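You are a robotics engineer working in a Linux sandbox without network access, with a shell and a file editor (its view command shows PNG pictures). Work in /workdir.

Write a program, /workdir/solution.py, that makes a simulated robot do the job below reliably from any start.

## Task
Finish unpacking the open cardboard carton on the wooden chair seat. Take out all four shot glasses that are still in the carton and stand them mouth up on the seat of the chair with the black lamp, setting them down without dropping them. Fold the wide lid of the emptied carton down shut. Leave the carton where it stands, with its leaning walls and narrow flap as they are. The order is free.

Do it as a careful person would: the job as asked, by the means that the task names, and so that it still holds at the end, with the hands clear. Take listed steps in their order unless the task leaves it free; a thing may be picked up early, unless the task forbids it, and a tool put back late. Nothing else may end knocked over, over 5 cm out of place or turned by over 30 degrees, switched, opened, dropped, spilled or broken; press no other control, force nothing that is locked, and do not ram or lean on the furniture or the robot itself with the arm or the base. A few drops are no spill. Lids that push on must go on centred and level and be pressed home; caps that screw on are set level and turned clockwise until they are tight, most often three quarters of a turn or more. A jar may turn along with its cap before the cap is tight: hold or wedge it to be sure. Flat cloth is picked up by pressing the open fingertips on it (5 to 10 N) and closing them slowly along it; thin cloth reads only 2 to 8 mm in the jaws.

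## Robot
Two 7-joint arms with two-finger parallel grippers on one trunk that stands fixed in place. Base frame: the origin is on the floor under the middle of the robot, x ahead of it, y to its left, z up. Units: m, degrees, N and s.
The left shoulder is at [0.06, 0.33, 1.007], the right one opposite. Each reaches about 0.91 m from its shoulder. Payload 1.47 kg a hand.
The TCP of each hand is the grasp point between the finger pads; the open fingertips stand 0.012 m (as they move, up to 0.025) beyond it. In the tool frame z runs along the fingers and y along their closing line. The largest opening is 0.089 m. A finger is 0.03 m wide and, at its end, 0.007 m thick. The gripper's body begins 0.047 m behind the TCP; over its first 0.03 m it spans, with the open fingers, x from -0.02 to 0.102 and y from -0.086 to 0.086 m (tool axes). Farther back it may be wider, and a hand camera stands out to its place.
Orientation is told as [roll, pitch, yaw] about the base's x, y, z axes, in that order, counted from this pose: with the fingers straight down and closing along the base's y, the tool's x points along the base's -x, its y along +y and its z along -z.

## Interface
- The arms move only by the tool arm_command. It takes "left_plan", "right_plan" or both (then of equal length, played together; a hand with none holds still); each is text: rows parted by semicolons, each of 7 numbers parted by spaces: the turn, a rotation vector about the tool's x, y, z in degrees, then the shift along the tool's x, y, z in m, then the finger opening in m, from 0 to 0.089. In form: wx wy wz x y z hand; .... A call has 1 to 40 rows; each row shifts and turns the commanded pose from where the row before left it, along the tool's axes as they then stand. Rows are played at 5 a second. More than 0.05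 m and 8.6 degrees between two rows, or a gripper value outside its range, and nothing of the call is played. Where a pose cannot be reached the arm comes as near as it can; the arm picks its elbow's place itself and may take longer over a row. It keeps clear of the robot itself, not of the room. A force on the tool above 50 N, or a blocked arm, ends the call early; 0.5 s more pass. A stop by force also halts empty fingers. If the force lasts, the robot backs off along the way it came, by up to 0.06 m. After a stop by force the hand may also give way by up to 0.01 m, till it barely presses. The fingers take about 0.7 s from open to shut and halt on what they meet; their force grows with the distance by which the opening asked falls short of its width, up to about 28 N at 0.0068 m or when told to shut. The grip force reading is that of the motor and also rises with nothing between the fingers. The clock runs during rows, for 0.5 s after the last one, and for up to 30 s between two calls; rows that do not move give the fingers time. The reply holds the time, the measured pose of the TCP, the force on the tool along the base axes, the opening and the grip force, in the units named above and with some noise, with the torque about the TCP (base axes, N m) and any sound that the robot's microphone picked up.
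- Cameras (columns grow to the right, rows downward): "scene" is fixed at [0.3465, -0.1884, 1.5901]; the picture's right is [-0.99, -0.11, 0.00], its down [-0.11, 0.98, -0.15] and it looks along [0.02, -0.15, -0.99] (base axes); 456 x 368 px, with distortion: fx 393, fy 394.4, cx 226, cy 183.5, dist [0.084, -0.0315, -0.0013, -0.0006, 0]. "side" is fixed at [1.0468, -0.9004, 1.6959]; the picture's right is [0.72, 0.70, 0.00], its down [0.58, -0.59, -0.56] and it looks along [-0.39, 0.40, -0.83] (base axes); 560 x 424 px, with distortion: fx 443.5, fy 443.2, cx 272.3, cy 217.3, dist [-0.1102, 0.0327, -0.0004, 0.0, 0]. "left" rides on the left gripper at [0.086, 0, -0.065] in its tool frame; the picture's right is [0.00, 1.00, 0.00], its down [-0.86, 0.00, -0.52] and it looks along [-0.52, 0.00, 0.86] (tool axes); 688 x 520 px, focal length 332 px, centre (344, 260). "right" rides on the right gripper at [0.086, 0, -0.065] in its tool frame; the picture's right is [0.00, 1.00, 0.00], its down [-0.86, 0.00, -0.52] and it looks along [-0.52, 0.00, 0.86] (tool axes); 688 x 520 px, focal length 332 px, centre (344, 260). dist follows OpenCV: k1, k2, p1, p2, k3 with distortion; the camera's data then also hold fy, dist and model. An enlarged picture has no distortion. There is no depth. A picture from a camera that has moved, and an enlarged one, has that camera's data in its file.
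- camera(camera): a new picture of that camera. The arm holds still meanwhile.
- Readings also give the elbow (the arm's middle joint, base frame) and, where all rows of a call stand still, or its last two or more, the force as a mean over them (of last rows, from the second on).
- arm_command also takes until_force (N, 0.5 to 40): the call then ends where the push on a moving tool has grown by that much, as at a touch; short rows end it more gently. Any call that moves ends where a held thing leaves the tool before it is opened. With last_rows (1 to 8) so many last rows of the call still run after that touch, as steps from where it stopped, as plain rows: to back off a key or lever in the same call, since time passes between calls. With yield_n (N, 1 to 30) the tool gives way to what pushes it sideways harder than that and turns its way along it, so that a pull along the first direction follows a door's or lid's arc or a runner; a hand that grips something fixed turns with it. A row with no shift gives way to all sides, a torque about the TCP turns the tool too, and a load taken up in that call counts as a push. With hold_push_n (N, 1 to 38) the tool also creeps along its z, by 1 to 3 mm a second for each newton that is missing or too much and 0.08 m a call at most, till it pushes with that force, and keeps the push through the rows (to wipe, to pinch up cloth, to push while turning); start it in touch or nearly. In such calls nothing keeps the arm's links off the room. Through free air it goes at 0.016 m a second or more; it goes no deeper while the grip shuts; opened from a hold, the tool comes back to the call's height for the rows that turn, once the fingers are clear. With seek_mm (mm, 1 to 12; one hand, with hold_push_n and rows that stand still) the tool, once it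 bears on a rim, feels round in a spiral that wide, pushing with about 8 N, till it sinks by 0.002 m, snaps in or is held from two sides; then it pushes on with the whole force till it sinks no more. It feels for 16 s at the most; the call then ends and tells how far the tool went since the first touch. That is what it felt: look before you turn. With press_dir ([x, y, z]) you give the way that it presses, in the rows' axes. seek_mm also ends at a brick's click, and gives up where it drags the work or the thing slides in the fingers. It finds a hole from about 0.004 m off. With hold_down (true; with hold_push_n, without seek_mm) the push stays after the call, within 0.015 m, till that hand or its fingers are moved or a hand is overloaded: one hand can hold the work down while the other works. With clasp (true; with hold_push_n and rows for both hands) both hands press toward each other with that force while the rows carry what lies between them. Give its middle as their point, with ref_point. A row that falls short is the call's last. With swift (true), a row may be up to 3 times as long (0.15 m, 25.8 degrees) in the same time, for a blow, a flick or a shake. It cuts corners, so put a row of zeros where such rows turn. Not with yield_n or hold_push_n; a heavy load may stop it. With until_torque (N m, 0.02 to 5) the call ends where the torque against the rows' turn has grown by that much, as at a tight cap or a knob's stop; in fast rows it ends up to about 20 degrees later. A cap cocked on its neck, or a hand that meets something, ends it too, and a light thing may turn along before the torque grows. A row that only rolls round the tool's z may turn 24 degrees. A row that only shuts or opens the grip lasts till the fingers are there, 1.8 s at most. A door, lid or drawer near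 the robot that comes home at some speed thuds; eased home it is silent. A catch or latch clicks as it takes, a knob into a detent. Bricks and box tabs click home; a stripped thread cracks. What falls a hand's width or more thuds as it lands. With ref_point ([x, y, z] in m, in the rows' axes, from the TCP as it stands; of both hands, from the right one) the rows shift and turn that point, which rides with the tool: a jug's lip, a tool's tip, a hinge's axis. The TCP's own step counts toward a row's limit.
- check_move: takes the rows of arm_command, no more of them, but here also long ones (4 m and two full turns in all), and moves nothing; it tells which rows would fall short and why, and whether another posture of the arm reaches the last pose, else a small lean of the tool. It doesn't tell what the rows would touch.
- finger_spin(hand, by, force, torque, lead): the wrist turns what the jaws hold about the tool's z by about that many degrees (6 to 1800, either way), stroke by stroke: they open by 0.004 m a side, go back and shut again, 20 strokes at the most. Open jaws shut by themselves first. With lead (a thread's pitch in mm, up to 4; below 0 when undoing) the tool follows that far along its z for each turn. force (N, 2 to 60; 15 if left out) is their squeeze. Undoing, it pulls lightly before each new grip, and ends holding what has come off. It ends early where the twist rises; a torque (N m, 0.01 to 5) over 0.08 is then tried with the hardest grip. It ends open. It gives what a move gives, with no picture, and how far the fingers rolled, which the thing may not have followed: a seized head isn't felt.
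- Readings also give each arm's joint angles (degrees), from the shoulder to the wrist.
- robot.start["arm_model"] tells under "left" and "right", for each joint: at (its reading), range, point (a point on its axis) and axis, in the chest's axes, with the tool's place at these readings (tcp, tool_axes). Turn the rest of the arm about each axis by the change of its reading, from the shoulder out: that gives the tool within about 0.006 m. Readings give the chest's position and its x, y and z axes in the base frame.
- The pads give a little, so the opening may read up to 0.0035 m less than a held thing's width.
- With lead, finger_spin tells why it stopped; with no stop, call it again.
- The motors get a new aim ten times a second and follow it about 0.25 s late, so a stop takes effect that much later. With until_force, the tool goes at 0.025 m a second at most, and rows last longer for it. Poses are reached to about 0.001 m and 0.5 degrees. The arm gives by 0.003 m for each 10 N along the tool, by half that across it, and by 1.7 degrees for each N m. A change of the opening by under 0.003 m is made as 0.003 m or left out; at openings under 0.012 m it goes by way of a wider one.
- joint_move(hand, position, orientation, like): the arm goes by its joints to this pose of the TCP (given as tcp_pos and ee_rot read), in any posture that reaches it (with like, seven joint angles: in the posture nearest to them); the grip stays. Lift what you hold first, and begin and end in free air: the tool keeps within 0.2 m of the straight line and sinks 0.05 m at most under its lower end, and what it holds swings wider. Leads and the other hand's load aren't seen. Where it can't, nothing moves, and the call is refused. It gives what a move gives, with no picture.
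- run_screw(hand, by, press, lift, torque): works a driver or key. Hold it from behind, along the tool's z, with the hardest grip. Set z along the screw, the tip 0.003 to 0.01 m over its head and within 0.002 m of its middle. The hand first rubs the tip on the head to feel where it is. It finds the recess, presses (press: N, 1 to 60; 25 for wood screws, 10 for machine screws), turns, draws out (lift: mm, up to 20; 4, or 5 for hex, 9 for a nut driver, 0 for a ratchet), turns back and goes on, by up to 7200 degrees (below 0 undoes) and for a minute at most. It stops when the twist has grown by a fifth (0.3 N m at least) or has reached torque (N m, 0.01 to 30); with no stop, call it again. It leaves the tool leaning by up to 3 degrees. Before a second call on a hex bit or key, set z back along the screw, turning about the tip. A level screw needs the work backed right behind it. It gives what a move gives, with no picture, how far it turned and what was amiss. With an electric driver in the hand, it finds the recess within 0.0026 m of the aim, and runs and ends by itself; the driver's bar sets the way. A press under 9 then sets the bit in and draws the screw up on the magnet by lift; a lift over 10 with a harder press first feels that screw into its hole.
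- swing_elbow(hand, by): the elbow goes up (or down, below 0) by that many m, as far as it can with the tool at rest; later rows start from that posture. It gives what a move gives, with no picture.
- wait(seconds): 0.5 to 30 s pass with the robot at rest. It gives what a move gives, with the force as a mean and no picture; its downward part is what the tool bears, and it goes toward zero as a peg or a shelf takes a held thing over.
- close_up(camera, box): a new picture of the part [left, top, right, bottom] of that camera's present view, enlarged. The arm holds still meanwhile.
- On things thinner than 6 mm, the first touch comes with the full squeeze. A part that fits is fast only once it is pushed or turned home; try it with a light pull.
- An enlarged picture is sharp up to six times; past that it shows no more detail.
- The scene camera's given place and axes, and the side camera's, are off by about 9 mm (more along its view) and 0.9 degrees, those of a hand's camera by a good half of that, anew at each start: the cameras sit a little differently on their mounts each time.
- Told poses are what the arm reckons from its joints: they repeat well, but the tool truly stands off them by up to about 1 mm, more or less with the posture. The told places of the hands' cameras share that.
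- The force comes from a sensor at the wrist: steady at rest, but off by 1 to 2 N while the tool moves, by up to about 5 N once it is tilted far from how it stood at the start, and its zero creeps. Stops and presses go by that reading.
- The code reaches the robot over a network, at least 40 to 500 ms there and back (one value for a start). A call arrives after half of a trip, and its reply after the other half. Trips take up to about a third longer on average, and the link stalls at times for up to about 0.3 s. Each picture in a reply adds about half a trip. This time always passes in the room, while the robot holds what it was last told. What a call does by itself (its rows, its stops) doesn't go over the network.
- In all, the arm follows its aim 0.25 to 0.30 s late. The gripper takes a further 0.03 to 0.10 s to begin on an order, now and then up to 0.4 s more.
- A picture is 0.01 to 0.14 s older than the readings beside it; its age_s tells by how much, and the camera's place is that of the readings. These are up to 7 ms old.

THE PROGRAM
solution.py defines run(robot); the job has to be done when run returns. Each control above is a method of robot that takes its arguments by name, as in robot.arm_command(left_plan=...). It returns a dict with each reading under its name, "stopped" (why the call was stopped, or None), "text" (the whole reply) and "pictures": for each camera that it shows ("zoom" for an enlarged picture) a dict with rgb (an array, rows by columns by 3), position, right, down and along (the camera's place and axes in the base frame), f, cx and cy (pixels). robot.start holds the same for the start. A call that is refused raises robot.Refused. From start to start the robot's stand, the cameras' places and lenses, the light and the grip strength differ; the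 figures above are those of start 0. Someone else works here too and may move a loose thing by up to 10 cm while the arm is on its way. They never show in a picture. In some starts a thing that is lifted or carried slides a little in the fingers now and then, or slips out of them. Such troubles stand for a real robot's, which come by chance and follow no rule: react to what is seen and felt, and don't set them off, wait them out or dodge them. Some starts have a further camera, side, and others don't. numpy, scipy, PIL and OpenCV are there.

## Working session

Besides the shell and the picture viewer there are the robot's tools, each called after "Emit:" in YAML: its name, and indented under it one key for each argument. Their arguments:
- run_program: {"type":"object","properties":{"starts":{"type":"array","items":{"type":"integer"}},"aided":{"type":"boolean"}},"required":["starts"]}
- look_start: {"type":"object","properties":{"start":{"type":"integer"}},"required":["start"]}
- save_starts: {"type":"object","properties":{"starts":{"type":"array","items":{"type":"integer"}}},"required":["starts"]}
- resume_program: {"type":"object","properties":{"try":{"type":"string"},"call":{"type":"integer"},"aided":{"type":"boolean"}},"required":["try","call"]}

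Start 0 reads:
t: 0.0
left_tcp_pos: [0.5238, -0.1047, 0.8808]
left_ee_rot: [0.0, 0.0, 0.0]
left_ft_force: [0.0, 0.0, 0.0]
left_wrist_torque: [0.0, 0.0, 0.0]
left_gripper_width: 0.0888
left_grip_force: 0.1
left_joint angles: [39.2, 37.1, 5.5, 79.3, -3.7, 63.8, -134.7]
left_elbow: [0.226, 0.188, 1.2088]
right_tcp_pos: [0.3834, -0.4621, 0.8313]
right_ee_rot: [0.0, 0.0, 0.0]
right_ft_force: [0.0, 0.0, 0.0]
right_wrist_torque: [0.0, 0.0, 0.0]
right_gripper_width: 0.0888
right_grip_force: 0.1
right_joint angles: [-65.0, -12.5, 44.1, 151.8, 14.2, 38.1, 147.2]
right_elbow: [0.0819, -0.29, 1.3011]
chest position: [-0.0002, -0.0, 1.0069]
chest axes: [[1.0, -0.0002, 0.0], [0.0002, 1.0, 0.0], [0.0, 0.0, 1.0]]
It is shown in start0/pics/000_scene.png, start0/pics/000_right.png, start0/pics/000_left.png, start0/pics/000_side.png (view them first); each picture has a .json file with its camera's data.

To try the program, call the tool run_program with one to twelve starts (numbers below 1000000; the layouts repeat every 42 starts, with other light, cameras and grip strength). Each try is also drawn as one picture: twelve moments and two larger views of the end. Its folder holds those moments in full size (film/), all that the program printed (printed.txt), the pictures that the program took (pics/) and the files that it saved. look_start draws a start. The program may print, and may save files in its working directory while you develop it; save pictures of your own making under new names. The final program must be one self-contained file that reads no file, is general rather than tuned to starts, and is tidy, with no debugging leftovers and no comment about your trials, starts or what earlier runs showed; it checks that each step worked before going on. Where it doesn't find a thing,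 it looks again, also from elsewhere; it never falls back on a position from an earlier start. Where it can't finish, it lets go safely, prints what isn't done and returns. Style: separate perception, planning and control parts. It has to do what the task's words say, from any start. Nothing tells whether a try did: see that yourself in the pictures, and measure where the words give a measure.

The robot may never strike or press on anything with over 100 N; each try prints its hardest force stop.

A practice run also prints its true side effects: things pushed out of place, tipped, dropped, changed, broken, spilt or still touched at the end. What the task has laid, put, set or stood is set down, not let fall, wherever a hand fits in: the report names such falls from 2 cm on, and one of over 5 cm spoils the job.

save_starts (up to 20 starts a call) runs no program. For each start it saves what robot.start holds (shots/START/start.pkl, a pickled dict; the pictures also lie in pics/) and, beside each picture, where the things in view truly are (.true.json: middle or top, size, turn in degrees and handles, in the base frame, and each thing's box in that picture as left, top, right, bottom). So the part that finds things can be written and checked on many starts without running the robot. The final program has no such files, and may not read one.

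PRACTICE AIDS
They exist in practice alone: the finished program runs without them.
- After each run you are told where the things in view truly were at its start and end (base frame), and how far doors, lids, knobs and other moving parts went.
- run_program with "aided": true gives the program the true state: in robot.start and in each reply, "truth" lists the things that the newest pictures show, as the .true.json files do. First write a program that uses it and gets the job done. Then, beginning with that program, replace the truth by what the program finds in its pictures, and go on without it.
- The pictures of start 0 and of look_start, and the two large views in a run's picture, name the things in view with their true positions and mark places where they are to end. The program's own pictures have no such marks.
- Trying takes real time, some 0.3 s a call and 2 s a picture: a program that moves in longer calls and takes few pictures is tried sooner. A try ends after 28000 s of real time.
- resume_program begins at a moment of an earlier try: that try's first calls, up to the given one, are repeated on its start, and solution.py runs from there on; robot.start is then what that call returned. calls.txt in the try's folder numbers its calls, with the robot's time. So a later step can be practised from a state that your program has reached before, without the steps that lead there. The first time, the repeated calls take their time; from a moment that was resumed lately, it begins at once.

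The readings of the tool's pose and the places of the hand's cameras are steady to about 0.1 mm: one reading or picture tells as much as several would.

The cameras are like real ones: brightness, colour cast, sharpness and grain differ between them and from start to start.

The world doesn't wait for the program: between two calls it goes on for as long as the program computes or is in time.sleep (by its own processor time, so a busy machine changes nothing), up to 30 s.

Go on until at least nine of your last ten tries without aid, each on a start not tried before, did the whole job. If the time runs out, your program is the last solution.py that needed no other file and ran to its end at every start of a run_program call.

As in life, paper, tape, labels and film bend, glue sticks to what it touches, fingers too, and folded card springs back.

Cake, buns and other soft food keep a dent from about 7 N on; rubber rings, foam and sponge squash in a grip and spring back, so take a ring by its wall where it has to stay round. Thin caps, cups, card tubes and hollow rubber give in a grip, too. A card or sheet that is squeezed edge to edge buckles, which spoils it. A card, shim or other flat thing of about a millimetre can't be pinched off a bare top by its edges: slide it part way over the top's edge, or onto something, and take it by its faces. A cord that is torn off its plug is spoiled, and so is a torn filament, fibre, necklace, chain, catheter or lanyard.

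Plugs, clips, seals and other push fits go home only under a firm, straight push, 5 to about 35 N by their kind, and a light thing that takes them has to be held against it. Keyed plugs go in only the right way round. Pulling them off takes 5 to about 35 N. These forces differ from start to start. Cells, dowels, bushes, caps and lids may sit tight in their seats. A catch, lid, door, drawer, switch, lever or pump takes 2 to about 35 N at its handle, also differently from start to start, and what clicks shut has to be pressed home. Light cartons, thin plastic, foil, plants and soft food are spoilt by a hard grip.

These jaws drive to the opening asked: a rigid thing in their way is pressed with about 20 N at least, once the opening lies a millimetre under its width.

```bash
cd /workdir; ls -laR . | head -50; cat start0/pics/*.json; nproc; python3 -c "import cv2, scipy, numpy; print(cv2.__version__, scipy.__version__, numpy.__version__)"; pip list 2>/dev/null
```

```text
.:
total 16
drwxr-xr-x  4 agent agent 4096 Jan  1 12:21 .
drwxr-xr-x 22 root  root  4096 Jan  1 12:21 ..
drwxr-xr-x  2 agent agent 4096 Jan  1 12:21 pics
drwxr-xr-x  3 agent agent 4096 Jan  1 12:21 start0

./pics:
total 8
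drwxr-xr-x 2 agent agent 4096 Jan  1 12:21 .
drwxr-xr-x 4 agent agent 4096 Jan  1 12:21 ..

./start0:
total 12
drwxr-xr-x 3 agent agent 4096 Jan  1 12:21 .
drwxr-xr-x 4 agent agent 4096 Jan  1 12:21 ..
drwxr-xr-x 2 agent agent 4096 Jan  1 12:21 pics

./start0/pics:
total 1552
drwxr-xr-x 2 agent agent   4096 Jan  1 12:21 .
drwxr-xr-x 3 agent agent   4096 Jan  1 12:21 ..
-rw-r--r-- 1 agent agent    197 Jan  1  1970 000_left.json
-rw-r--r-- 1 agent agent 460354 Jan  1  1970 000_left.png
-rw-r--r-- 1 agent agent    198 Jan  1  1970 000_right.json
-rw-r--r-- 1 agent agent 503291 Jan  1  1970 000_right.png
-rw-r--r-- 1 agent agent    276 Jan  1  1970 000_scene.json
-rw-r--r-- 1 agent agent 237626 Jan  1  1970 000_scene.png
-rw-r--r-- 1 agent agent    273 Jan  1  1970 000_side.json
-rw-r--r-- 1 agent agent 355926 Jan  1  1970 000_side.png
{"position": [0.4379, -0.1057, 0.9455], "right": [-0.0016, 1.0, -0.0006], "down": [0.8564, 0.0017, 0.5164], "along": [0.5164, 0.0004, -0.8564], "f": 331.8, "cx": 344.0, "cy": 260.0, "age_s": 0.095}{"position": [0.2965, -0.4619, 0.8968], "right": [-0.0004, 1.0, -0.0006], "down": [0.8564, 0.0006, 0.5164], "along": [0.5164, -0.0002, -0.8564], "f": 331.8, "cx": 344.0, "cy": 260.0, "age_s": 0.084}{"position": [0.3465, -0.1884, 1.5901], "right": [-0.9938, -0.1112, 0.0], "down": [-0.11, 0.9827, -0.1489], "along": [0.0166, -0.148, -0.9889], "f": 393.0, "cx": 226.0, "cy": 183.5, "fy": 394.4, "dist": [0.084, -0.0315, -0.0013, -0.0006, 0], "model": "radial", "age_s": 0.093}{"position": [1.0468, -0.9004, 1.6959], "right": [0.7159, 0.6982, 0.0], "down": [0.5784, -0.5931, -0.5601], "along": [-0.3911, 0.401, -0.8284], "f": 443.5, "cx": 272.3, "cy": 217.3, "fy": 443.2, "dist": [-0.1102, 0.0327, -0.0004, 0.0, 0], "model": "radial", "age_s": 0.086}2
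4.12.0 1.16.1 2.3.5
```

View /workdir/start0/pics/000_scene.png

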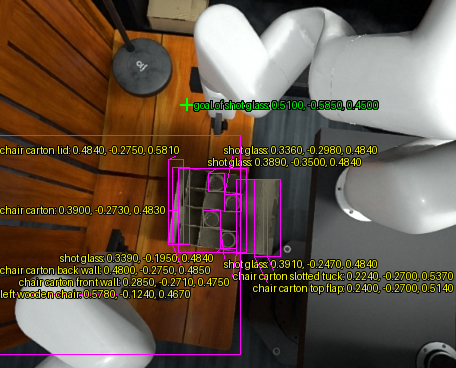

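View /workdir/start0/pics/000_side.png

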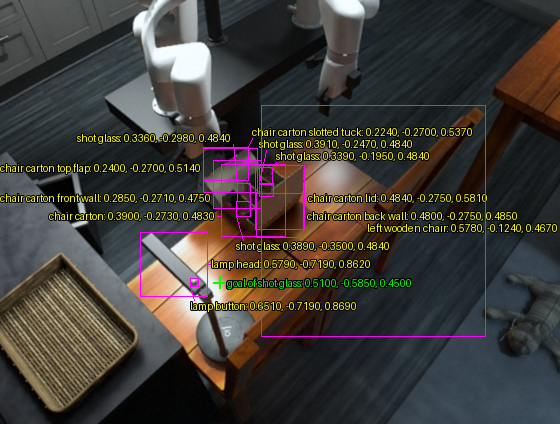

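View /workdir/start0/pics/000_left.png

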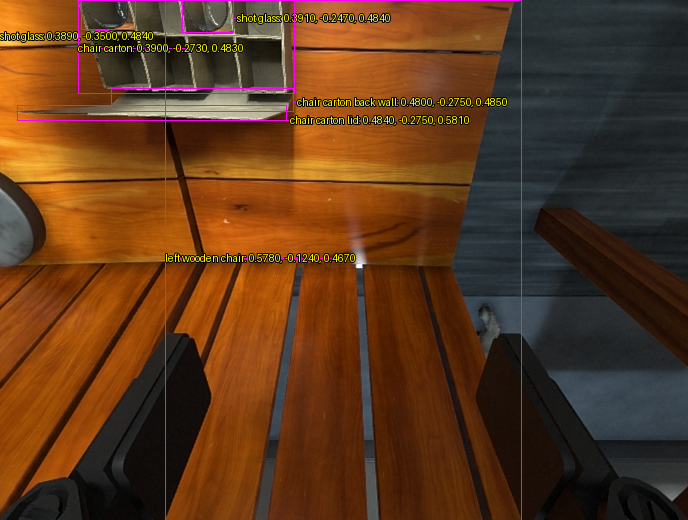

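View /workdir/start0/pics/000_right.png

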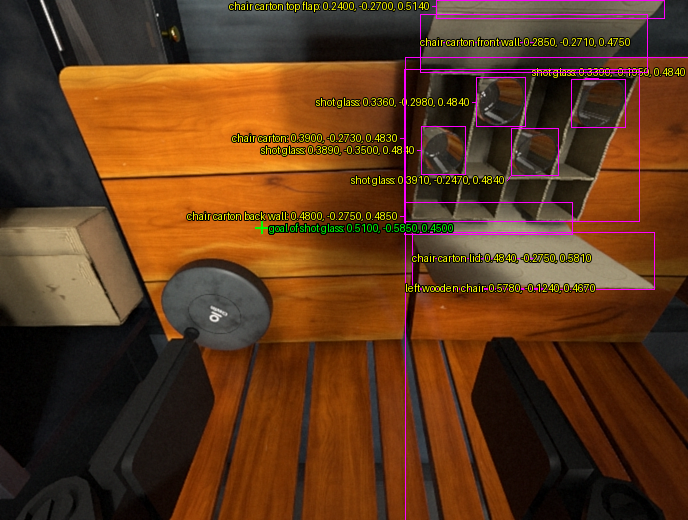

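Emit:
save_starts:
  starts: [0,1,2,3,4,5,6,7,8,9,10,11,12,13,14,15,16,17,18,19]

```text
shots/0: start.pkl, pics/000_scene.true.json, pics/000_right.true.json, pics/000_left.true.json, pics/000_side.true.json
shots/1: start.pkl, pics/000_scene.true.json, pics/000_right.true.json, pics/000_left.true.json, pics/000_side.true.json
shots/2: start.pkl, pics/000_scene.true.json, pics/000_right.true.json, pics/000_left.true.json, pics/000_side.true.json
shots/3: start.pkl, pics/000_scene.true.json, pics/000_right.true.json, pics/000_left.true.json, pics/000_side.true.json
shots/4: start.pkl, pics/000_scene.true.json, pics/000_right.true.json, pics/000_left.true.json, pics/000_side.true.json
shots/5: start.pkl, pics/000_scene.true.json, pics/000_right.true.json, pics/000_left.true.json, pics/000_side.true.json
shots/6: start.pkl, pics/000_scene.true.json, pics/000_right.true.json, pics/000_left.true.json, pics/000_side.true.json
shots/7: start.pkl, pics/000_scene.true.json, pics/000_right.true.json, pics/000_left.true.json, pics/000_side.true.json
shots/8: start.pkl, pics/000_scene.true.json, pics/000_right.true.json, pics/000_left.true.json, pics/000_side.true.json
shots/9: start.pkl, pics/000_scene.true.json, pics/000_right.true.json, pics/000_left.true.json, pics/000_side.true.json
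shots/10: start.pkl, pics/000_scene.true.json, pics/000_right.true.json, pics/000_left.true.json, pics/000_side.true.json
shots/11: start.pkl, pics/000_scene.true.json, pics/000_right.true.json, pics/000_left.true.json, pics/000_side.true.json
shots/12: start.pkl, pics/000_scene.true.json, pics/000_right.true.json, pics/000_left.true.json, pics/000_side.true.json
shots/13: start.pkl, pics/000_scene.true.json, pics/000_right.true.json, pics/000_left.true.json, pics/000_side.true.json
shots/14: start.pkl, pics/000_scene.true.json, pics/000_right.true.json, pics/000_left.true.json, pics/000_side.true.json
shots/15: start.pkl, pics/000_scene.true.json, pics/000_right.true.json, pics/000_left.true.json, pics/000_side.true.json
shots/16: start.pkl, pics/000_scene.true.json, pics/000_right.true.json, pics/000_left.true.json, pics/000_side.true.json
shots/17: start.pkl, pics/000_scene.true.json, pics/000_right.true.json, pics/000_left.true.json, pics/000_side.true.json
shots/18: start.pkl, pics/000_scene.true.json, pics/000_right.true.json, pics/000_left.true.json, pics/000_side.true.json
shots/19: start.pkl, pics/000_scene.true.json, pics/000_right.true.json, pics/000_left.true.json, pics/000_side.true.json
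```

```bash
cd /workdir; ls -R shots/0; cat shots/0/pics/000_right.true.json; echo; cat shots/0/pics/000_side.true.json; python3 -c "
import pickle
s=pickle.load(open('shots/0/start.pkl','rb'))
for k,v in s.items():
    if k!='pictures': print(k,':',v)
for k,v in s['pictures'].items():
    print(k,{a:(b if a!='rgb' else b.shape) for a,b in v.items()})
"
```

```text
shots/0:
pics
start.pkl

shots/0/pics:
000_left.json
000_left.png
000_left.true.json
000_right.json
000_right.png
000_right.true.json
000_scene.json
000_scene.png
000_scene.true.json
000_side.json
000_side.png
000_side.true.json
{"time_s": 0.0, "things": [{"name": "shot glass", "centre": [0.339, -0.195, 0.484], "size": [0.046, 0.046, 0.064], "yaw": 93.0, "tilt": 0, "foot_top_z": [0.452, 0.516], "box": [571, 79, 625, 127]}, {"name": "right chair seat", "top": [0.51, -0.585, 0.45], "size": [0.38, 0.38], "yaw": -90.0}, {"name": "shot glass", "centre": [0.389, -0.35, 0.484], "size": [0.046, 0.046, 0.064], "yaw": -132.0, "tilt": 0, "foot_top_z": [0.452, 0.516], "box": [421, 126, 465, 174]}, {"name": "shot glass", "centre": [0.391, -0.247, 0.484], "size": [0.046, 0.046, 0.064], "yaw": 102.0, "tilt": 0, "foot_top_z": [0.452, 0.516], "box": [511, 128, 558, 175]}, {"name": "shot glass", "centre": [0.336, -0.298, 0.484], "size": [0.046, 0.046, 0.064], "yaw": 94.0, "tilt": 0, "foot_top_z": [0.452, 0.516], "box": [476, 77, 525, 126]}, {"name": "chair carton lid", "centre": [0.484, -0.275, 0.581], "handles": [[0.479, -0.275, 0.641]], "moves": "turns", "axis": [0.02, 1.0, 0.0], "pivot": [0.488, -0.275, 0.518], "now": 72.0, "shut_open": [0.0, 100.0], "box": [412, 232, 654, 289]}, {"name": "lamp head", "centre": [0.579, -0.719, 0.862], "handles": [[0.536, -0.719, 0.862]], "moves": "turns", "axis": [0.0, 1.0, 0.0], "pivot":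 [0.686, -0.719, 0.862], "now": -0.1, "shut_open": [-20.0, 70.0]}, {"name": "lamp button", "centre": [0.651, -0.719, 0.869], "handles": [[0.651, -0.719, 0.871]], "moves": "slides", "axis": [0.0, 0.0, -1.0], "now": -0.0, "shut_open": [0.0, 0.002]}, {"name": "chair carton slotted tuck", "centre": [0.224, -0.27, 0.537], "moves": "turns", "axis": [0.02, 1.0, 0.0], "pivot": [0.219, -0.269, 0.529], "now": 0.0, "shut_open": [0.0, 80.0]}, {"name": "chair carton top flap", "centre": [0.24, -0.27, 0.514], "handles": [[0.22, -0.269, 0.528]], "moves": "turns", "axis": [-0.02, -1.0, 0.0], "pivot": [0.262, -0.27, 0.499], "now": 100.0, "shut_open": [0.0, 100.0], "box": [436, 0, 664, 18]}, {"name": "chair carton", "centre": [0.39, -0.273, 0.483], "size": [0.208, 0.164, 0.066], "yaw": -91.0, "tilt": 0, "foot_top_z": [0.45, 0.515], "box": [404, 69, 639, 221]}, {"name": "chair carton back wall", "centre": [0.48, -0.275, 0.485], "handles": [[0.487, -0.275, 0.514]], "moves": "turns", "axis": [0.02, 1.0, 0.0], "pivot": [0.471, -0.275, 0.452], "now": 14.0, "shut_open": [0.0, 90.0], "box": [404, 202, 572, 234]}, {"name": "chair carton front wall", "centre": [0.285, -0.271, 0.475], "handles": [[0.265, -0.27, 0.496]], "moves": "turns", "axis": [-0.02, -1.0, 0.0], "pivot": [0.308, -0.271, 0.452], "now": 45.0, "shut_open": [0.0, 90.0], "box": [420, 14, 647, 72]}, {"name": "left wooden chair", "centre": [0.578, -0.124, 0.467], "size": [0.449, 0.56, 0.934], "yaw": -90.0, "tilt": 0, "foot_top_z": [0.0, 0.934], "box": [405, 57, 688, 520]}]}
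{"time_s": 0.0, "things": [{"name": "shot glass", "centre": [0.339, -0.195, 0.484], "size": [0.046, 0.046, 0.064], "yaw": 93.0, "tilt": 0, "foot_top_z": [0.452, 0.516], "box": [259, 167, 272, 184]}, {"name": "right chair seat", "top": [0.51, -0.585, 0.45], "size": [0.38, 0.38], "yaw": -90.0}, {"name": "shot glass", "centre": [0.389, -0.35, 0.484], "size": [0.046, 0.046, 0.064], "yaw": -132.0, "tilt": 0, "foot_top_z": [0.452, 0.516], "box": [236, 201, 250, 216]}, {"name": "shot glass", "centre": [0.391, -0.247, 0.484], "size": [0.046, 0.046, 0.064], "yaw": 102.0, "tilt": 0, "foot_top_z": [0.452, 0.516], "box": [259, 183, 273, 196]}, {"name": "shot glass", "centre": [0.336, -0.298, 0.484], "size": [0.046, 0.046, 0.064], "yaw": 94.0, "tilt": 0, "foot_top_z": [0.452, 0.516], "box": [237, 183, 250, 201]}, {"name": "chair carton lid", "centre": [0.484, -0.275, 0.581], "handles": [[0.479, -0.275, 0.641]], "moves": "turns", "axis": [0.02, 1.0, 0.0], "pivot": [0.488, -0.275, 0.518], "now": 72.0, "shut_open": [0.0, 100.0], "box": [255, 165, 304, 229]}, {"name": "lamp head", "centre": [0.579, -0.719, 0.862], "handles": [[0.536, -0.719, 0.862]], "moves": "turns", "axis": [0.0, 1.0, 0.0], "pivot": [0.686, -0.719, 0.862], "now": -0.1, "shut_open": [-20.0, 70.0], "box": [140, 232, 207, 296]}, {"name": "lamp button", "centre": [0.651, -0.719, 0.869], "handles": [[0.651, -0.719, 0.871]], "moves": "slides", "axis": [0.0, 0.0, -1.0], "now": -0.0, "shut_open": [0.0, 0.002], "box": [190, 278, 198, 286]}, {"name": "chair carton slotted tuck", "centre": [0.224, -0.27, 0.537], "moves": "turns", "axis": [0.02, 1.0, 0.0], "pivot": [0.219, -0.269, 0.529], "now": 0.0, "shut_open": [0.0, 80.0], "box": [203, 147, 248, 180]}, {"name": "chair carton top flap", "centre": [0.24, -0.27, 0.514], "handles":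 [[0.22, -0.269, 0.528]], "moves": "turns", "axis": [-0.02, -1.0, 0.0], "pivot": [0.262, -0.27, 0.499], "now": 100.0, "shut_open": [0.0, 100.0], "box": [203, 148, 257, 192]}, {"name": "chair carton", "centre": [0.39, -0.273, 0.483], "size": [0.208, 0.164, 0.066], "yaw": -91.0, "tilt": 0, "foot_top_z": [0.45, 0.515], "box": [221, 164, 285, 236]}, {"name": "chair carton back wall", "centre": [0.48, -0.275, 0.485], "handles": [[0.487, -0.275, 0.514]], "moves": "turns", "axis": [0.02, 1.0, 0.0], "pivot": [0.471, -0.275, 0.452], "now": 14.0, "shut_open": [0.0, 90.0], "box": [256, 193, 303, 237]}, {"name": "chair carton front wall", "centre": [0.285, -0.271, 0.475], "handles": [[0.265, -0.27, 0.496]], "moves": "turns", "axis": [-0.02, -1.0, 0.0], "pivot": [0.308, -0.271, 0.452], "now": 45.0, "shut_open": [0.0, 90.0], "box": [213, 160, 261, 208]}, {"name": "left wooden chair", "centre": [0.578, -0.124, 0.467], "size": [0.449, 0.56, 0.934], "yaw": -90.0, "tilt": 0, "foot_top_z": [0.0, 0.934], "box": [261, 105, 485, 336]}]}stopped : None
text : t: 0.0
left_tcp_pos: [0.5238, -0.1047, 0.8808]
left_ee_rot: [0.0, 0.0, 0.0]
left_ft_force: [0.0, 0.0, 0.0]
left_wrist_torque: [0.0, 0.0, 0.0]
left_gripper_width: 0.0888
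left_grip_force: 0.1
left_joint angles: [39.2, 37.1, 5.5, 79.3, -3.7, 63.8, -134.7]
left_elbow: [0.226, 0.188, 1.2088]
right_tcp_pos: [0.3834, -0.4621, 0.8313]
right_ee_rot: [0.0, 0.0, 0.0]
right_ft_force: [0.0, 0.0, 0.0]
right_wrist_torque: [0.0, 0.0, 0.0]
right_gripper_width: 0.0888
right_grip_force: 0.1
right_joint angles: [-65.0, -12.5, 44.1, 151.8, 14.2, 38.1, 147.2]
right_elbow: [0.0819, -0.29, 1.3011]
chest position: [-0.0002, -0.0, 1.0069]
chest axes: [[1.0, -0.0002, 0.0], [0.0002, 1.0, 0.0], [0.0, 0.0, 1.0]]
t : 0.0
left_tcp_pos : [0.5238, -0.1047, 0.8808]
left_ee_rot : [0.0, 0.0, 0.0]
left_ft_force : [0.0, 0.0, 0.0]
left_wrist_torque : [0.0, 0.0, 0.0]
left_gripper_width : 0.0888
left_grip_force : 0.1
left_joint angles : [39.2, 37.1, 5.5, 79.3, -3.7, 63.8, -134.7]
left_elbow : [0.226, 0.188, 1.2088]
right_tcp_pos : [0.3834, -0.4621, 0.8313]
right_ee_rot : [0.0, 0.0, 0.0]
right_ft_force : [0.0, 0.0, 0.0]
right_wrist_torque : [0.0, 0.0, 0.0]
right_gripper_width : 0.0888
right_grip_force : 0.1
right_joint angles : [-65.0, -12.5, 44.1, 151.8, 14.2, 38.1, 147.2]
right_elbow : [0.0819, -0.29, 1.3011]
chest position : [-0.0002, -0.0, 1.0069]
chest axes : [[1.0, -0.0002, 0.0], [0.0002, 1.0, 0.0], [0.0, 0.0, 1.0]]
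arm_model : {'left': {'at': [39.16, 37.08, 5.51, 79.27, -3.72, 63.83, -134.74], 'range': [[-175.0, 175.0], [-116.0, 118.0], [-175.0, 175.0], [-3.0, 181.0], [-175.0, 175.0], [-95.0, 178.0], [-175.0, 175.0]], 'point': [[0.06, 0.33, 0.0], [0.06, 0.33, 0.0], [0.197, 0.2184, 0.2337], [0.2261, 0.1882, 0.2022], [0.4703, -0.0506, 0.1205], [0.4703, -0.0506, 0.1205], [0.5239, -0.1045, 0.0235]], 'axis': [[0.0, 0.0, -1.0], [0.6315, 0.7754, 0.0], [-0.4675, 0.3808, -0.7977], [0.688, 0.7234, -0.0579], [-0.6324, 0.6368, 0.4412], [0.7097, 0.7045, 0.0003], [-0.0001, -0.0003, 1.0]], 'slides': [False, False, False, False, False, False, False], 'tcp': [0.5239, -0.1045, -0.1263], 'tool_axes': [[-1.0, -0.0008, -0.0001], [-0.0008, 1.0, 0.0003], [0.0001, 0.0003, -1.0]]}, 'right': {'at': [-65.0, -12.54, 44.11, 151.79, 14.19, 38.14, 147.19], 'range': [[-175.0, 175.0], [-116.0, 118.0], [-175.0, 175.0], [-3.0, 181.0], [-175.0, 175.0], [-95.0, 178.0], [-175.0, 175.0]], 'point': [[0.06, -0.33, 0.0], [0.06, -0.33, 0.0], [0.0331, -0.2723, 0.286], [0.0818, -0.2902, 0.2942], [0.3195, -0.4209, 0.0712], [0.3195, -0.4209, 0.0712], [0.3834, -0.4621, -0.0258]], 'axis': [[0.0, 0.0, 1.0], [0.9063, 0.4226, 0.0], [-0.0918, 0.1968, 0.9761], [0.3635, 0.9192, -0.1512], [0.5191, -0.3346, -0.7865], [0.5421, 0.8403, 0.0002], [0.0001, 0.0002, -1.0]], 'slides': [False, False, False, False, False, False, False], 'tcp': [0.3834, -0.4621, -0.1756], 'tool_axes': [[-1.0, 0.0002, -0.0001], [0.0002, 1.0, 0.0002], [0.0001, 0.0002, -1.0]]}}
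scene {'position': array([ 0.3465, -0.1884,  1.5901]), 'right': array([-0.9938, -0.1112,  0.    ]), 'down': array([-0.11  ,  0.9827, -0.1489]), 'along': array([ 0.0166, -0.148 , -0.9889]), 'f': 393.0, 'cx': 226.0, 'cy': 183.5, 'fy': 394.4, 'dist': array([ 0.084 , -0.0315, -0.0013, -0.0006,  0.    ]), 'model': 'radial', 'age_s': 0.093, 'rgb': (368, 456, 3)}
right {'position': array([ 0.2965, -0.4619,  0.8968]), 'right': array([-4.e-04,  1.e+00, -6.e-04]), 'down': array([8.564e-01, 6.000e-04, 5.164e-01]), 'along': array([ 5.164e-01, -2.000e-04, -8.564e-01]), 'f': 331.8, 'cx': 344.0, 'cy': 260.0, 'age_s': 0.084, 'rgb': (520, 688, 3)}
left {'position': array([ 0.4379, -0.1057,  0.9455]), 'right': array([-1.6e-03,  1.0e+00, -6.0e-04]), 'down': array([0.8564, 0.0017, 0.5164]), 'along': array([ 5.164e-01,  4.000e-04, -8.564e-01]), 'f': 331.8, 'cx': 344.0, 'cy': 260.0, 'age_s': 0.095, 'rgb': (520, 688, 3)}
side {'position': array([ 1.0468, -0.9004,  1.6959]), 'right': array([0.7159, 0.6982, 0.    ]), 'down': array([ 0.5784, -0.5931, -0.5601]), 'along': array([-0.3911,  0.401 , -0.8284]), 'f': 443.5, 'cx': 272.3, 'cy': 217.3, 'fy': 443.2, 'dist': array([-0.1102,  0.0327, -0.0004,  0.    ,  0.    ]), 'model': 'radial', 'age_s': 0.086, 'rgb': (424, 560, 3)}
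```

Emit:
save_starts:
  starts: [20,21,22,23,24,25,26,27,28,29]

```text
shots/20: start.pkl, pics/000_scene.true.json, pics/000_right.true.json, pics/000_left.true.json, pics/000_side.true.json
shots/21: start.pkl, pics/000_scene.true.json, pics/000_right.true.json, pics/000_left.true.json, pics/000_side.true.json
shots/22: start.pkl, pics/000_scene.true.json, pics/000_right.true.json, pics/000_left.true.json, pics/000_side.true.json
shots/23: start.pkl, pics/000_scene.true.json, pics/000_right.true.json, pics/000_left.true.json, pics/000_side.true.json
shots/24: start.pkl, pics/000_scene.true.json, pics/000_right.true.json, pics/000_left.true.json, pics/000_side.true.json
shots/25: start.pkl, pics/000_scene.true.json, pics/000_right.true.json, pics/000_left.true.json, pics/000_side.true.json
shots/26: start.pkl, pics/000_scene.true.json, pics/000_right.true.json, pics/000_left.true.json, pics/000_side.true.json
shots/27: start.pkl, pics/000_scene.true.json, pics/000_right.true.json, pics/000_left.true.json, pics/000_side.true.json
shots/28: start.pkl, pics/000_scene.true.json, pics/000_right.true.json, pics/000_left.true.json, pics/000_side.true.json
shots/29: start.pkl, pics/000_scene.true.json, pics/000_right.true.json, pics/000_left.true.json, pics/000_side.true.json
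```

```bash
cd /workdir; cat > summ.py <<'E'
import json,glob,pickle,sys
import numpy as np
for s in range(int(sys.argv[1]),int(sys.argv[2])):
    try: st=pickle.load(open(f'shots/{s}/start.pkl','rb'))
    except: continue
    T={}
    gl=set()
    for f in glob.glob(f'shots/{s}/pics/*.true.json'):
        for t in json.load(open(f))['things']:
            if t['name']=='shot glass': gl.add(tuple(t['centre'])+tuple(t['size'])+(t['tilt'],))
            else: T[t['name']]=t
    c=T['chair carton']
    print(s,list(st['pictures']),'L',st['left_tcp_pos'],st['left_ee_rot'],'R',st['right_tcp_pos'],st['right_ee_rot'])
    print('   carton',c['centre'],c['size'],c['yaw'],'seat',T['right chair seat']['top'],T['right chair seat']['yaw'],'lid',T['chair carton lid']['now'],[T[k]['now'] for k in ('chair carton back wall','chair carton front wall','chair carton top flap','chair carton slotted tuck')],'lamp',T.get('lamp head',{}).get('pivot'),T.get('lamp head',{}).get('centre'), [k for k in T if 'carton' not in k and 'lamp' not in k])
    a=np.radians(c['yaw']+90);R=np.array([[np.cos(a),np.sin(a)],[-np.sin(a),np.cos(a)]])
    print('   ',[ (tuple(float(x) for x in np.round(R@(np.array(g[:2])-c['centre'][:2]),3)),g[2],g[3],g[5]) for g in sorted(gl)])
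E
python3 summ.py 0 20
```

```text
0 ['scene', 'right', 'left', 'side'] L [0.5238, -0.1047, 0.8808] [0.0, 0.0, 0.0] R [0.3834, -0.4621, 0.8313] [0.0, 0.0, 0.0]
   carton [0.39, -0.273, 0.483] [0.208, 0.164, 0.066] -91.0 seat [0.51, -0.585, 0.45] -90.0 lid 72.0 [14.0, 45.0, 100.0, 0.0] lamp [0.686, -0.719, 0.862] [0.579, -0.719, 0.862] ['right chair seat', 'left wooden chair']
    [((-0.054, -0.026), 0.484, 0.046, 0.064), ((-0.052, 0.077), 0.484, 0.046, 0.064), ((0.0, -0.077), 0.484, 0.046, 0.064), ((0.001, 0.026), 0.484, 0.046, 0.064)]Traceback (most recent call last):
  File "/workdir/summ.py", line 12, in <module>
    c=T['chair carton']
      ~^^^^^^^^^^^^^^^^
KeyError: 'chair carton'
```

```bash
cd /workdir; cat shots/1/pics/000_scene.true.json; python3 - <<'E'
import json,glob
for s in range(30):
    n=set()
    for f in glob.glob(f'shots/{s}/pics/*.true.json'):
        for t in json.load(open(f))['things']: n.add(t['name'])
    print(s,sorted(n))
E
```

```text
{"time_s": 0.0, "things": [{"name": "shot glass", "centre": [0.377, 0.031, 0.484], "size": [0.046, 0.046, 0.064], "yaw": 138.0, "tilt": 0, "foot_top_z": [0.452, 0.516], "box": [280, 203, 299, 224]}, {"name": "right chair seat", "top": [0.774, -0.123, 0.45], "size": [0.38, 0.38], "yaw": -45.0}, {"name": "shot glass", "centre": [0.522, -0.043, 0.484], "size": [0.046, 0.046, 0.064], "yaw": -87.0, "tilt": 0, "foot_top_z": [0.452, 0.516], "box": [222, 207, 239, 227]}, {"name": "shot glass", "centre": [0.451, 0.031, 0.484], "size": [0.046, 0.046, 0.064], "yaw": 147.0, "tilt": 0, "foot_top_z": [0.452, 0.516], "box": [259, 217, 276, 236]}, {"name": "shot glass", "centre": [0.448, -0.043, 0.484], "size": [0.046, 0.046, 0.064], "yaw": 139.0, "tilt": 0, "foot_top_z": [0.452, 0.516], "box": [245, 195, 262, 215]}, {"name":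 "chair carton lid", "centre": [0.536, 0.077, 0.581], "handles": [[0.533, 0.074, 0.641]], "moves": "turns", "axis": [-0.69, 0.72, 0.0], "pivot": [0.54, 0.08, 0.518], "now": 72.0, "shut_open": [0.0, 100.0], "box": [210, 233, 296, 269]}, {"name": "chair carton slotted tuck", "centre": [0.349, -0.102, 0.537], "moves": "turns", "axis": [-0.69, 0.72, 0.0], "pivot": [0.345, -0.107, 0.529], "now": 0.0, "shut_open": [0.0, 80.0], "box": [237, 155, 308, 174]}, {"name": "chair carton top flap", "centre": [0.361, -0.091, 0.514], "handles": [[0.346, -0.106, 0.528]], "moves": "turns", "axis": [0.69, -0.72, 0.0], "pivot": [0.376, -0.076, 0.499], "now": 100.0, "shut_open": [0.0, 100.0], "box": [232, 156, 308, 191]}, {"name": "left wooden chair", "centre": [0.496, 0.25, 0.467], "size": [0.449, 0.56, 0.934], "yaw": -45.0, "tilt": 0, "foot_top_z": [0.0, 0.934], "box": [193, 208, 395, 373]}, {"name": "chair carton back wall", "centre": [0.534, 0.074, 0.485], "handles": [[0.539, 0.079, 0.514]], "moves": "turns", "axis": [-0.69, 0.72, 0.0], "pivot": [0.528, 0.069, 0.452], "now": 14.0, "shut_open": [0.0, 90.0]}, {"name": "chair carton front wall", "centre": [0.393, -0.06, 0.475], "handles": [[0.378, -0.075, 0.496]], "moves": "turns", "axis": [0.69, -0.72, 0.0], "pivot": [0.41, -0.044, 0.452], "now": 45.0, "shut_open": [0.0, 90.0], "box": [230, 174, 303, 205]}]}0 ['chair carton', 'chair carton back wall', 'chair carton front wall', 'chair carton lid', 'chair carton slotted tuck', 'chair carton top flap', 'lamp button', 'lamp head', 'left wooden chair', 'right chair seat', 'shot glass']
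1 ['chair carton back wall', 'chair carton front wall', 'chair carton lid', 'chair carton slotted tuck', 'chair carton top flap', 'left wooden chair', 'right chair seat', 'shot glass']
2 ['chair carton', 'chair carton back wall', 'chair carton front wall', 'chair carton lid', 'chair carton slotted tuck', 'chair carton top flap', 'lamp head', 'left wooden chair', 'right chair seat', 'shot glass']
3 ['chair carton', 'chair carton back wall', 'chair carton front wall', 'chair carton lid', 'chair carton slotted tuck', 'chair carton top flap', 'lamp button', 'lamp head', 'left wooden chair', 'right chair seat', 'right wooden chair', 'shot glass', 'work lamp']
4 ['chair carton', 'chair carton back wall', 'chair carton front wall', 'chair carton lid', 'chair carton slotted tuck', 'chair carton top flap', 'lamp head', 'left wooden chair', 'right chair seat', 'shot glass']
5 ['chair carton', 'chair carton back wall', 'chair carton front wall', 'chair carton lid', 'chair carton slotted tuck', 'chair carton top flap', 'lamp head', 'left wooden chair', 'right chair seat', 'right wooden chair', 'shot glass', 'work lamp']
6 ['chair carton', 'chair carton back wall', 'chair carton front wall', 'chair carton lid', 'chair carton slotted tuck', 'chair carton top flap', 'lamp button', 'lamp head', 'left wooden chair', 'right chair seat', 'right wooden chair', 'shot glass']
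7 ['chair carton', 'chair carton back wall', 'chair carton front wall', 'chair carton lid', 'chair carton slotted tuck', 'chair carton top flap', 'lamp head', 'left wooden chair', 'right chair seat', 'shot glass']
8 ['chair carton', 'chair carton back wall', 'chair carton lid', 'chair carton slotted tuck', 'chair carton top flap', 'lamp button', 'lamp head', 'left wooden chair', 'right chair seat', 'shot glass']
9 ['chair carton', 'chair carton back wall', 'chair carton front wall', 'chair carton lid', 'chair carton slotted tuck', 'chair carton top flap', 'lamp head', 'left wooden chair', 'right chair seat', 'shot glass']
10 ['chair carton', 'chair carton back wall', 'chair carton front wall', 'chair carton lid', 'chair carton slotted tuck', 'chair carton top flap', 'left wooden chair', 'right chair seat', 'shot glass']
11 ['chair carton', 'chair carton back wall', 'chair carton front wall', 'chair carton lid', 'chair carton slotted tuck', 'chair carton top flap', 'left wooden chair', 'right chair seat', 'shot glass']
12 ['chair carton', 'chair carton back wall', 'chair carton front wall', 'chair carton lid', 'chair carton slotted tuck', 'chair carton top flap', 'lamp button', 'lamp head', 'left wooden chair', 'right chair seat', 'right wooden chair', 'shot glass']
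13 ['chair carton', 'chair carton back wall', 'chair carton front wall', 'chair carton lid', 'chair carton slotted tuck', 'chair carton top flap', 'left wooden chair', 'right chair seat', 'shot glass']
14 ['chair carton', 'chair carton back wall', 'chair carton front wall', 'chair carton lid', 'chair carton slotted tuck', 'chair carton top flap', 'right chair seat', 'shot glass']
15 ['chair carton', 'chair carton back wall', 'chair carton front wall', 'chair carton lid', 'chair carton slotted tuck', 'chair carton top flap', 'lamp button', 'lamp head', 'left wooden chair', 'right chair seat', 'right wooden chair', 'shot glass', 'work lamp']
16 ['chair carton', 'chair carton back wall', 'chair carton front wall', 'chair carton lid', 'chair carton slotted tuck', 'chair carton top flap', 'lamp head', 'left wooden chair', 'right chair seat', 'shot glass']
17 ['chair carton', 'chair carton back wall', 'chair carton front wall', 'chair carton lid', 'chair carton slotted tuck', 'chair carton top flap', 'lamp head', 'left wooden chair', 'right chair seat', 'shot glass']
18 ['chair carton', 'chair carton back wall', 'chair carton front wall', 'chair carton lid', 'chair carton slotted tuck', 'chair carton top flap', 'lamp button', 'lamp head', 'left wooden chair', 'right chair seat', 'right wooden chair', 'shot glass']
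19 ['chair carton', 'chair carton back wall', 'chair carton front wall', 'chair carton lid', 'chair carton slotted tuck', 'chair carton top flap', 'left wooden chair', 'right chair seat', 'shot glass']
20 ['chair carton back wall', 'chair carton lid', 'chair carton slotted tuck', 'chair carton top flap', 'lamp button', 'lamp head', 'left wooden chair', 'right chair seat', 'shot glass']
21 ['chair carton back wall', 'chair carton lid', 'lamp button', 'lamp head', 'left wooden chair', 'right chair seat', 'shot glass']
22 ['chair carton back wall', 'chair carton front wall', 'chair carton lid', 'chair carton slotted tuck', 'chair carton top flap', 'lamp button', 'lamp head', 'left wooden chair', 'right chair seat', 'shot glass', 'woven tray']
23 ['chair carton', 'chair carton back wall', 'chair carton front wall', 'chair carton lid', 'chair carton slotted tuck', 'chair carton top flap', 'left wooden chair', 'right chair seat', 'shot glass']
24 ['chair carton back wall', 'chair carton lid', 'chair carton slotted tuck', 'lamp button', 'lamp head', 'left wooden chair', 'right chair seat', 'right wooden chair', 'shot glass', 'work lamp', 'woven tray']
25 ['chair carton', 'chair carton back wall', 'chair carton front wall', 'chair carton lid', 'chair carton slotted tuck', 'chair carton top flap', 'lamp head', 'left wooden chair', 'right chair seat', 'shot glass']
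26 ['chair carton', 'chair carton back wall', 'chair carton front wall', 'chair carton lid', 'chair carton slotted tuck', 'chair carton top flap', 'lamp button', 'lamp head', 'left wooden chair', 'right chair seat', 'shot glass']
27 ['chair carton', 'chair carton back wall', 'chair carton front wall', 'chair carton lid', 'chair carton slotted tuck', 'chair carton top flap', 'left wooden chair', 'right chair seat', 'shot glass']
28 ['chair carton', 'chair carton front wall', 'chair carton lid', 'chair carton slotted tuck', 'chair carton top flap', 'lamp button', 'lamp head', 'left wooden chair', 'right chair seat', 'shot glass']
29 ['chair carton back wall', 'chair carton lid', 'chair carton slotted tuck', 'lamp button', 'lamp head', 'left wooden chair', 'right chair seat', 'shot glass']
```

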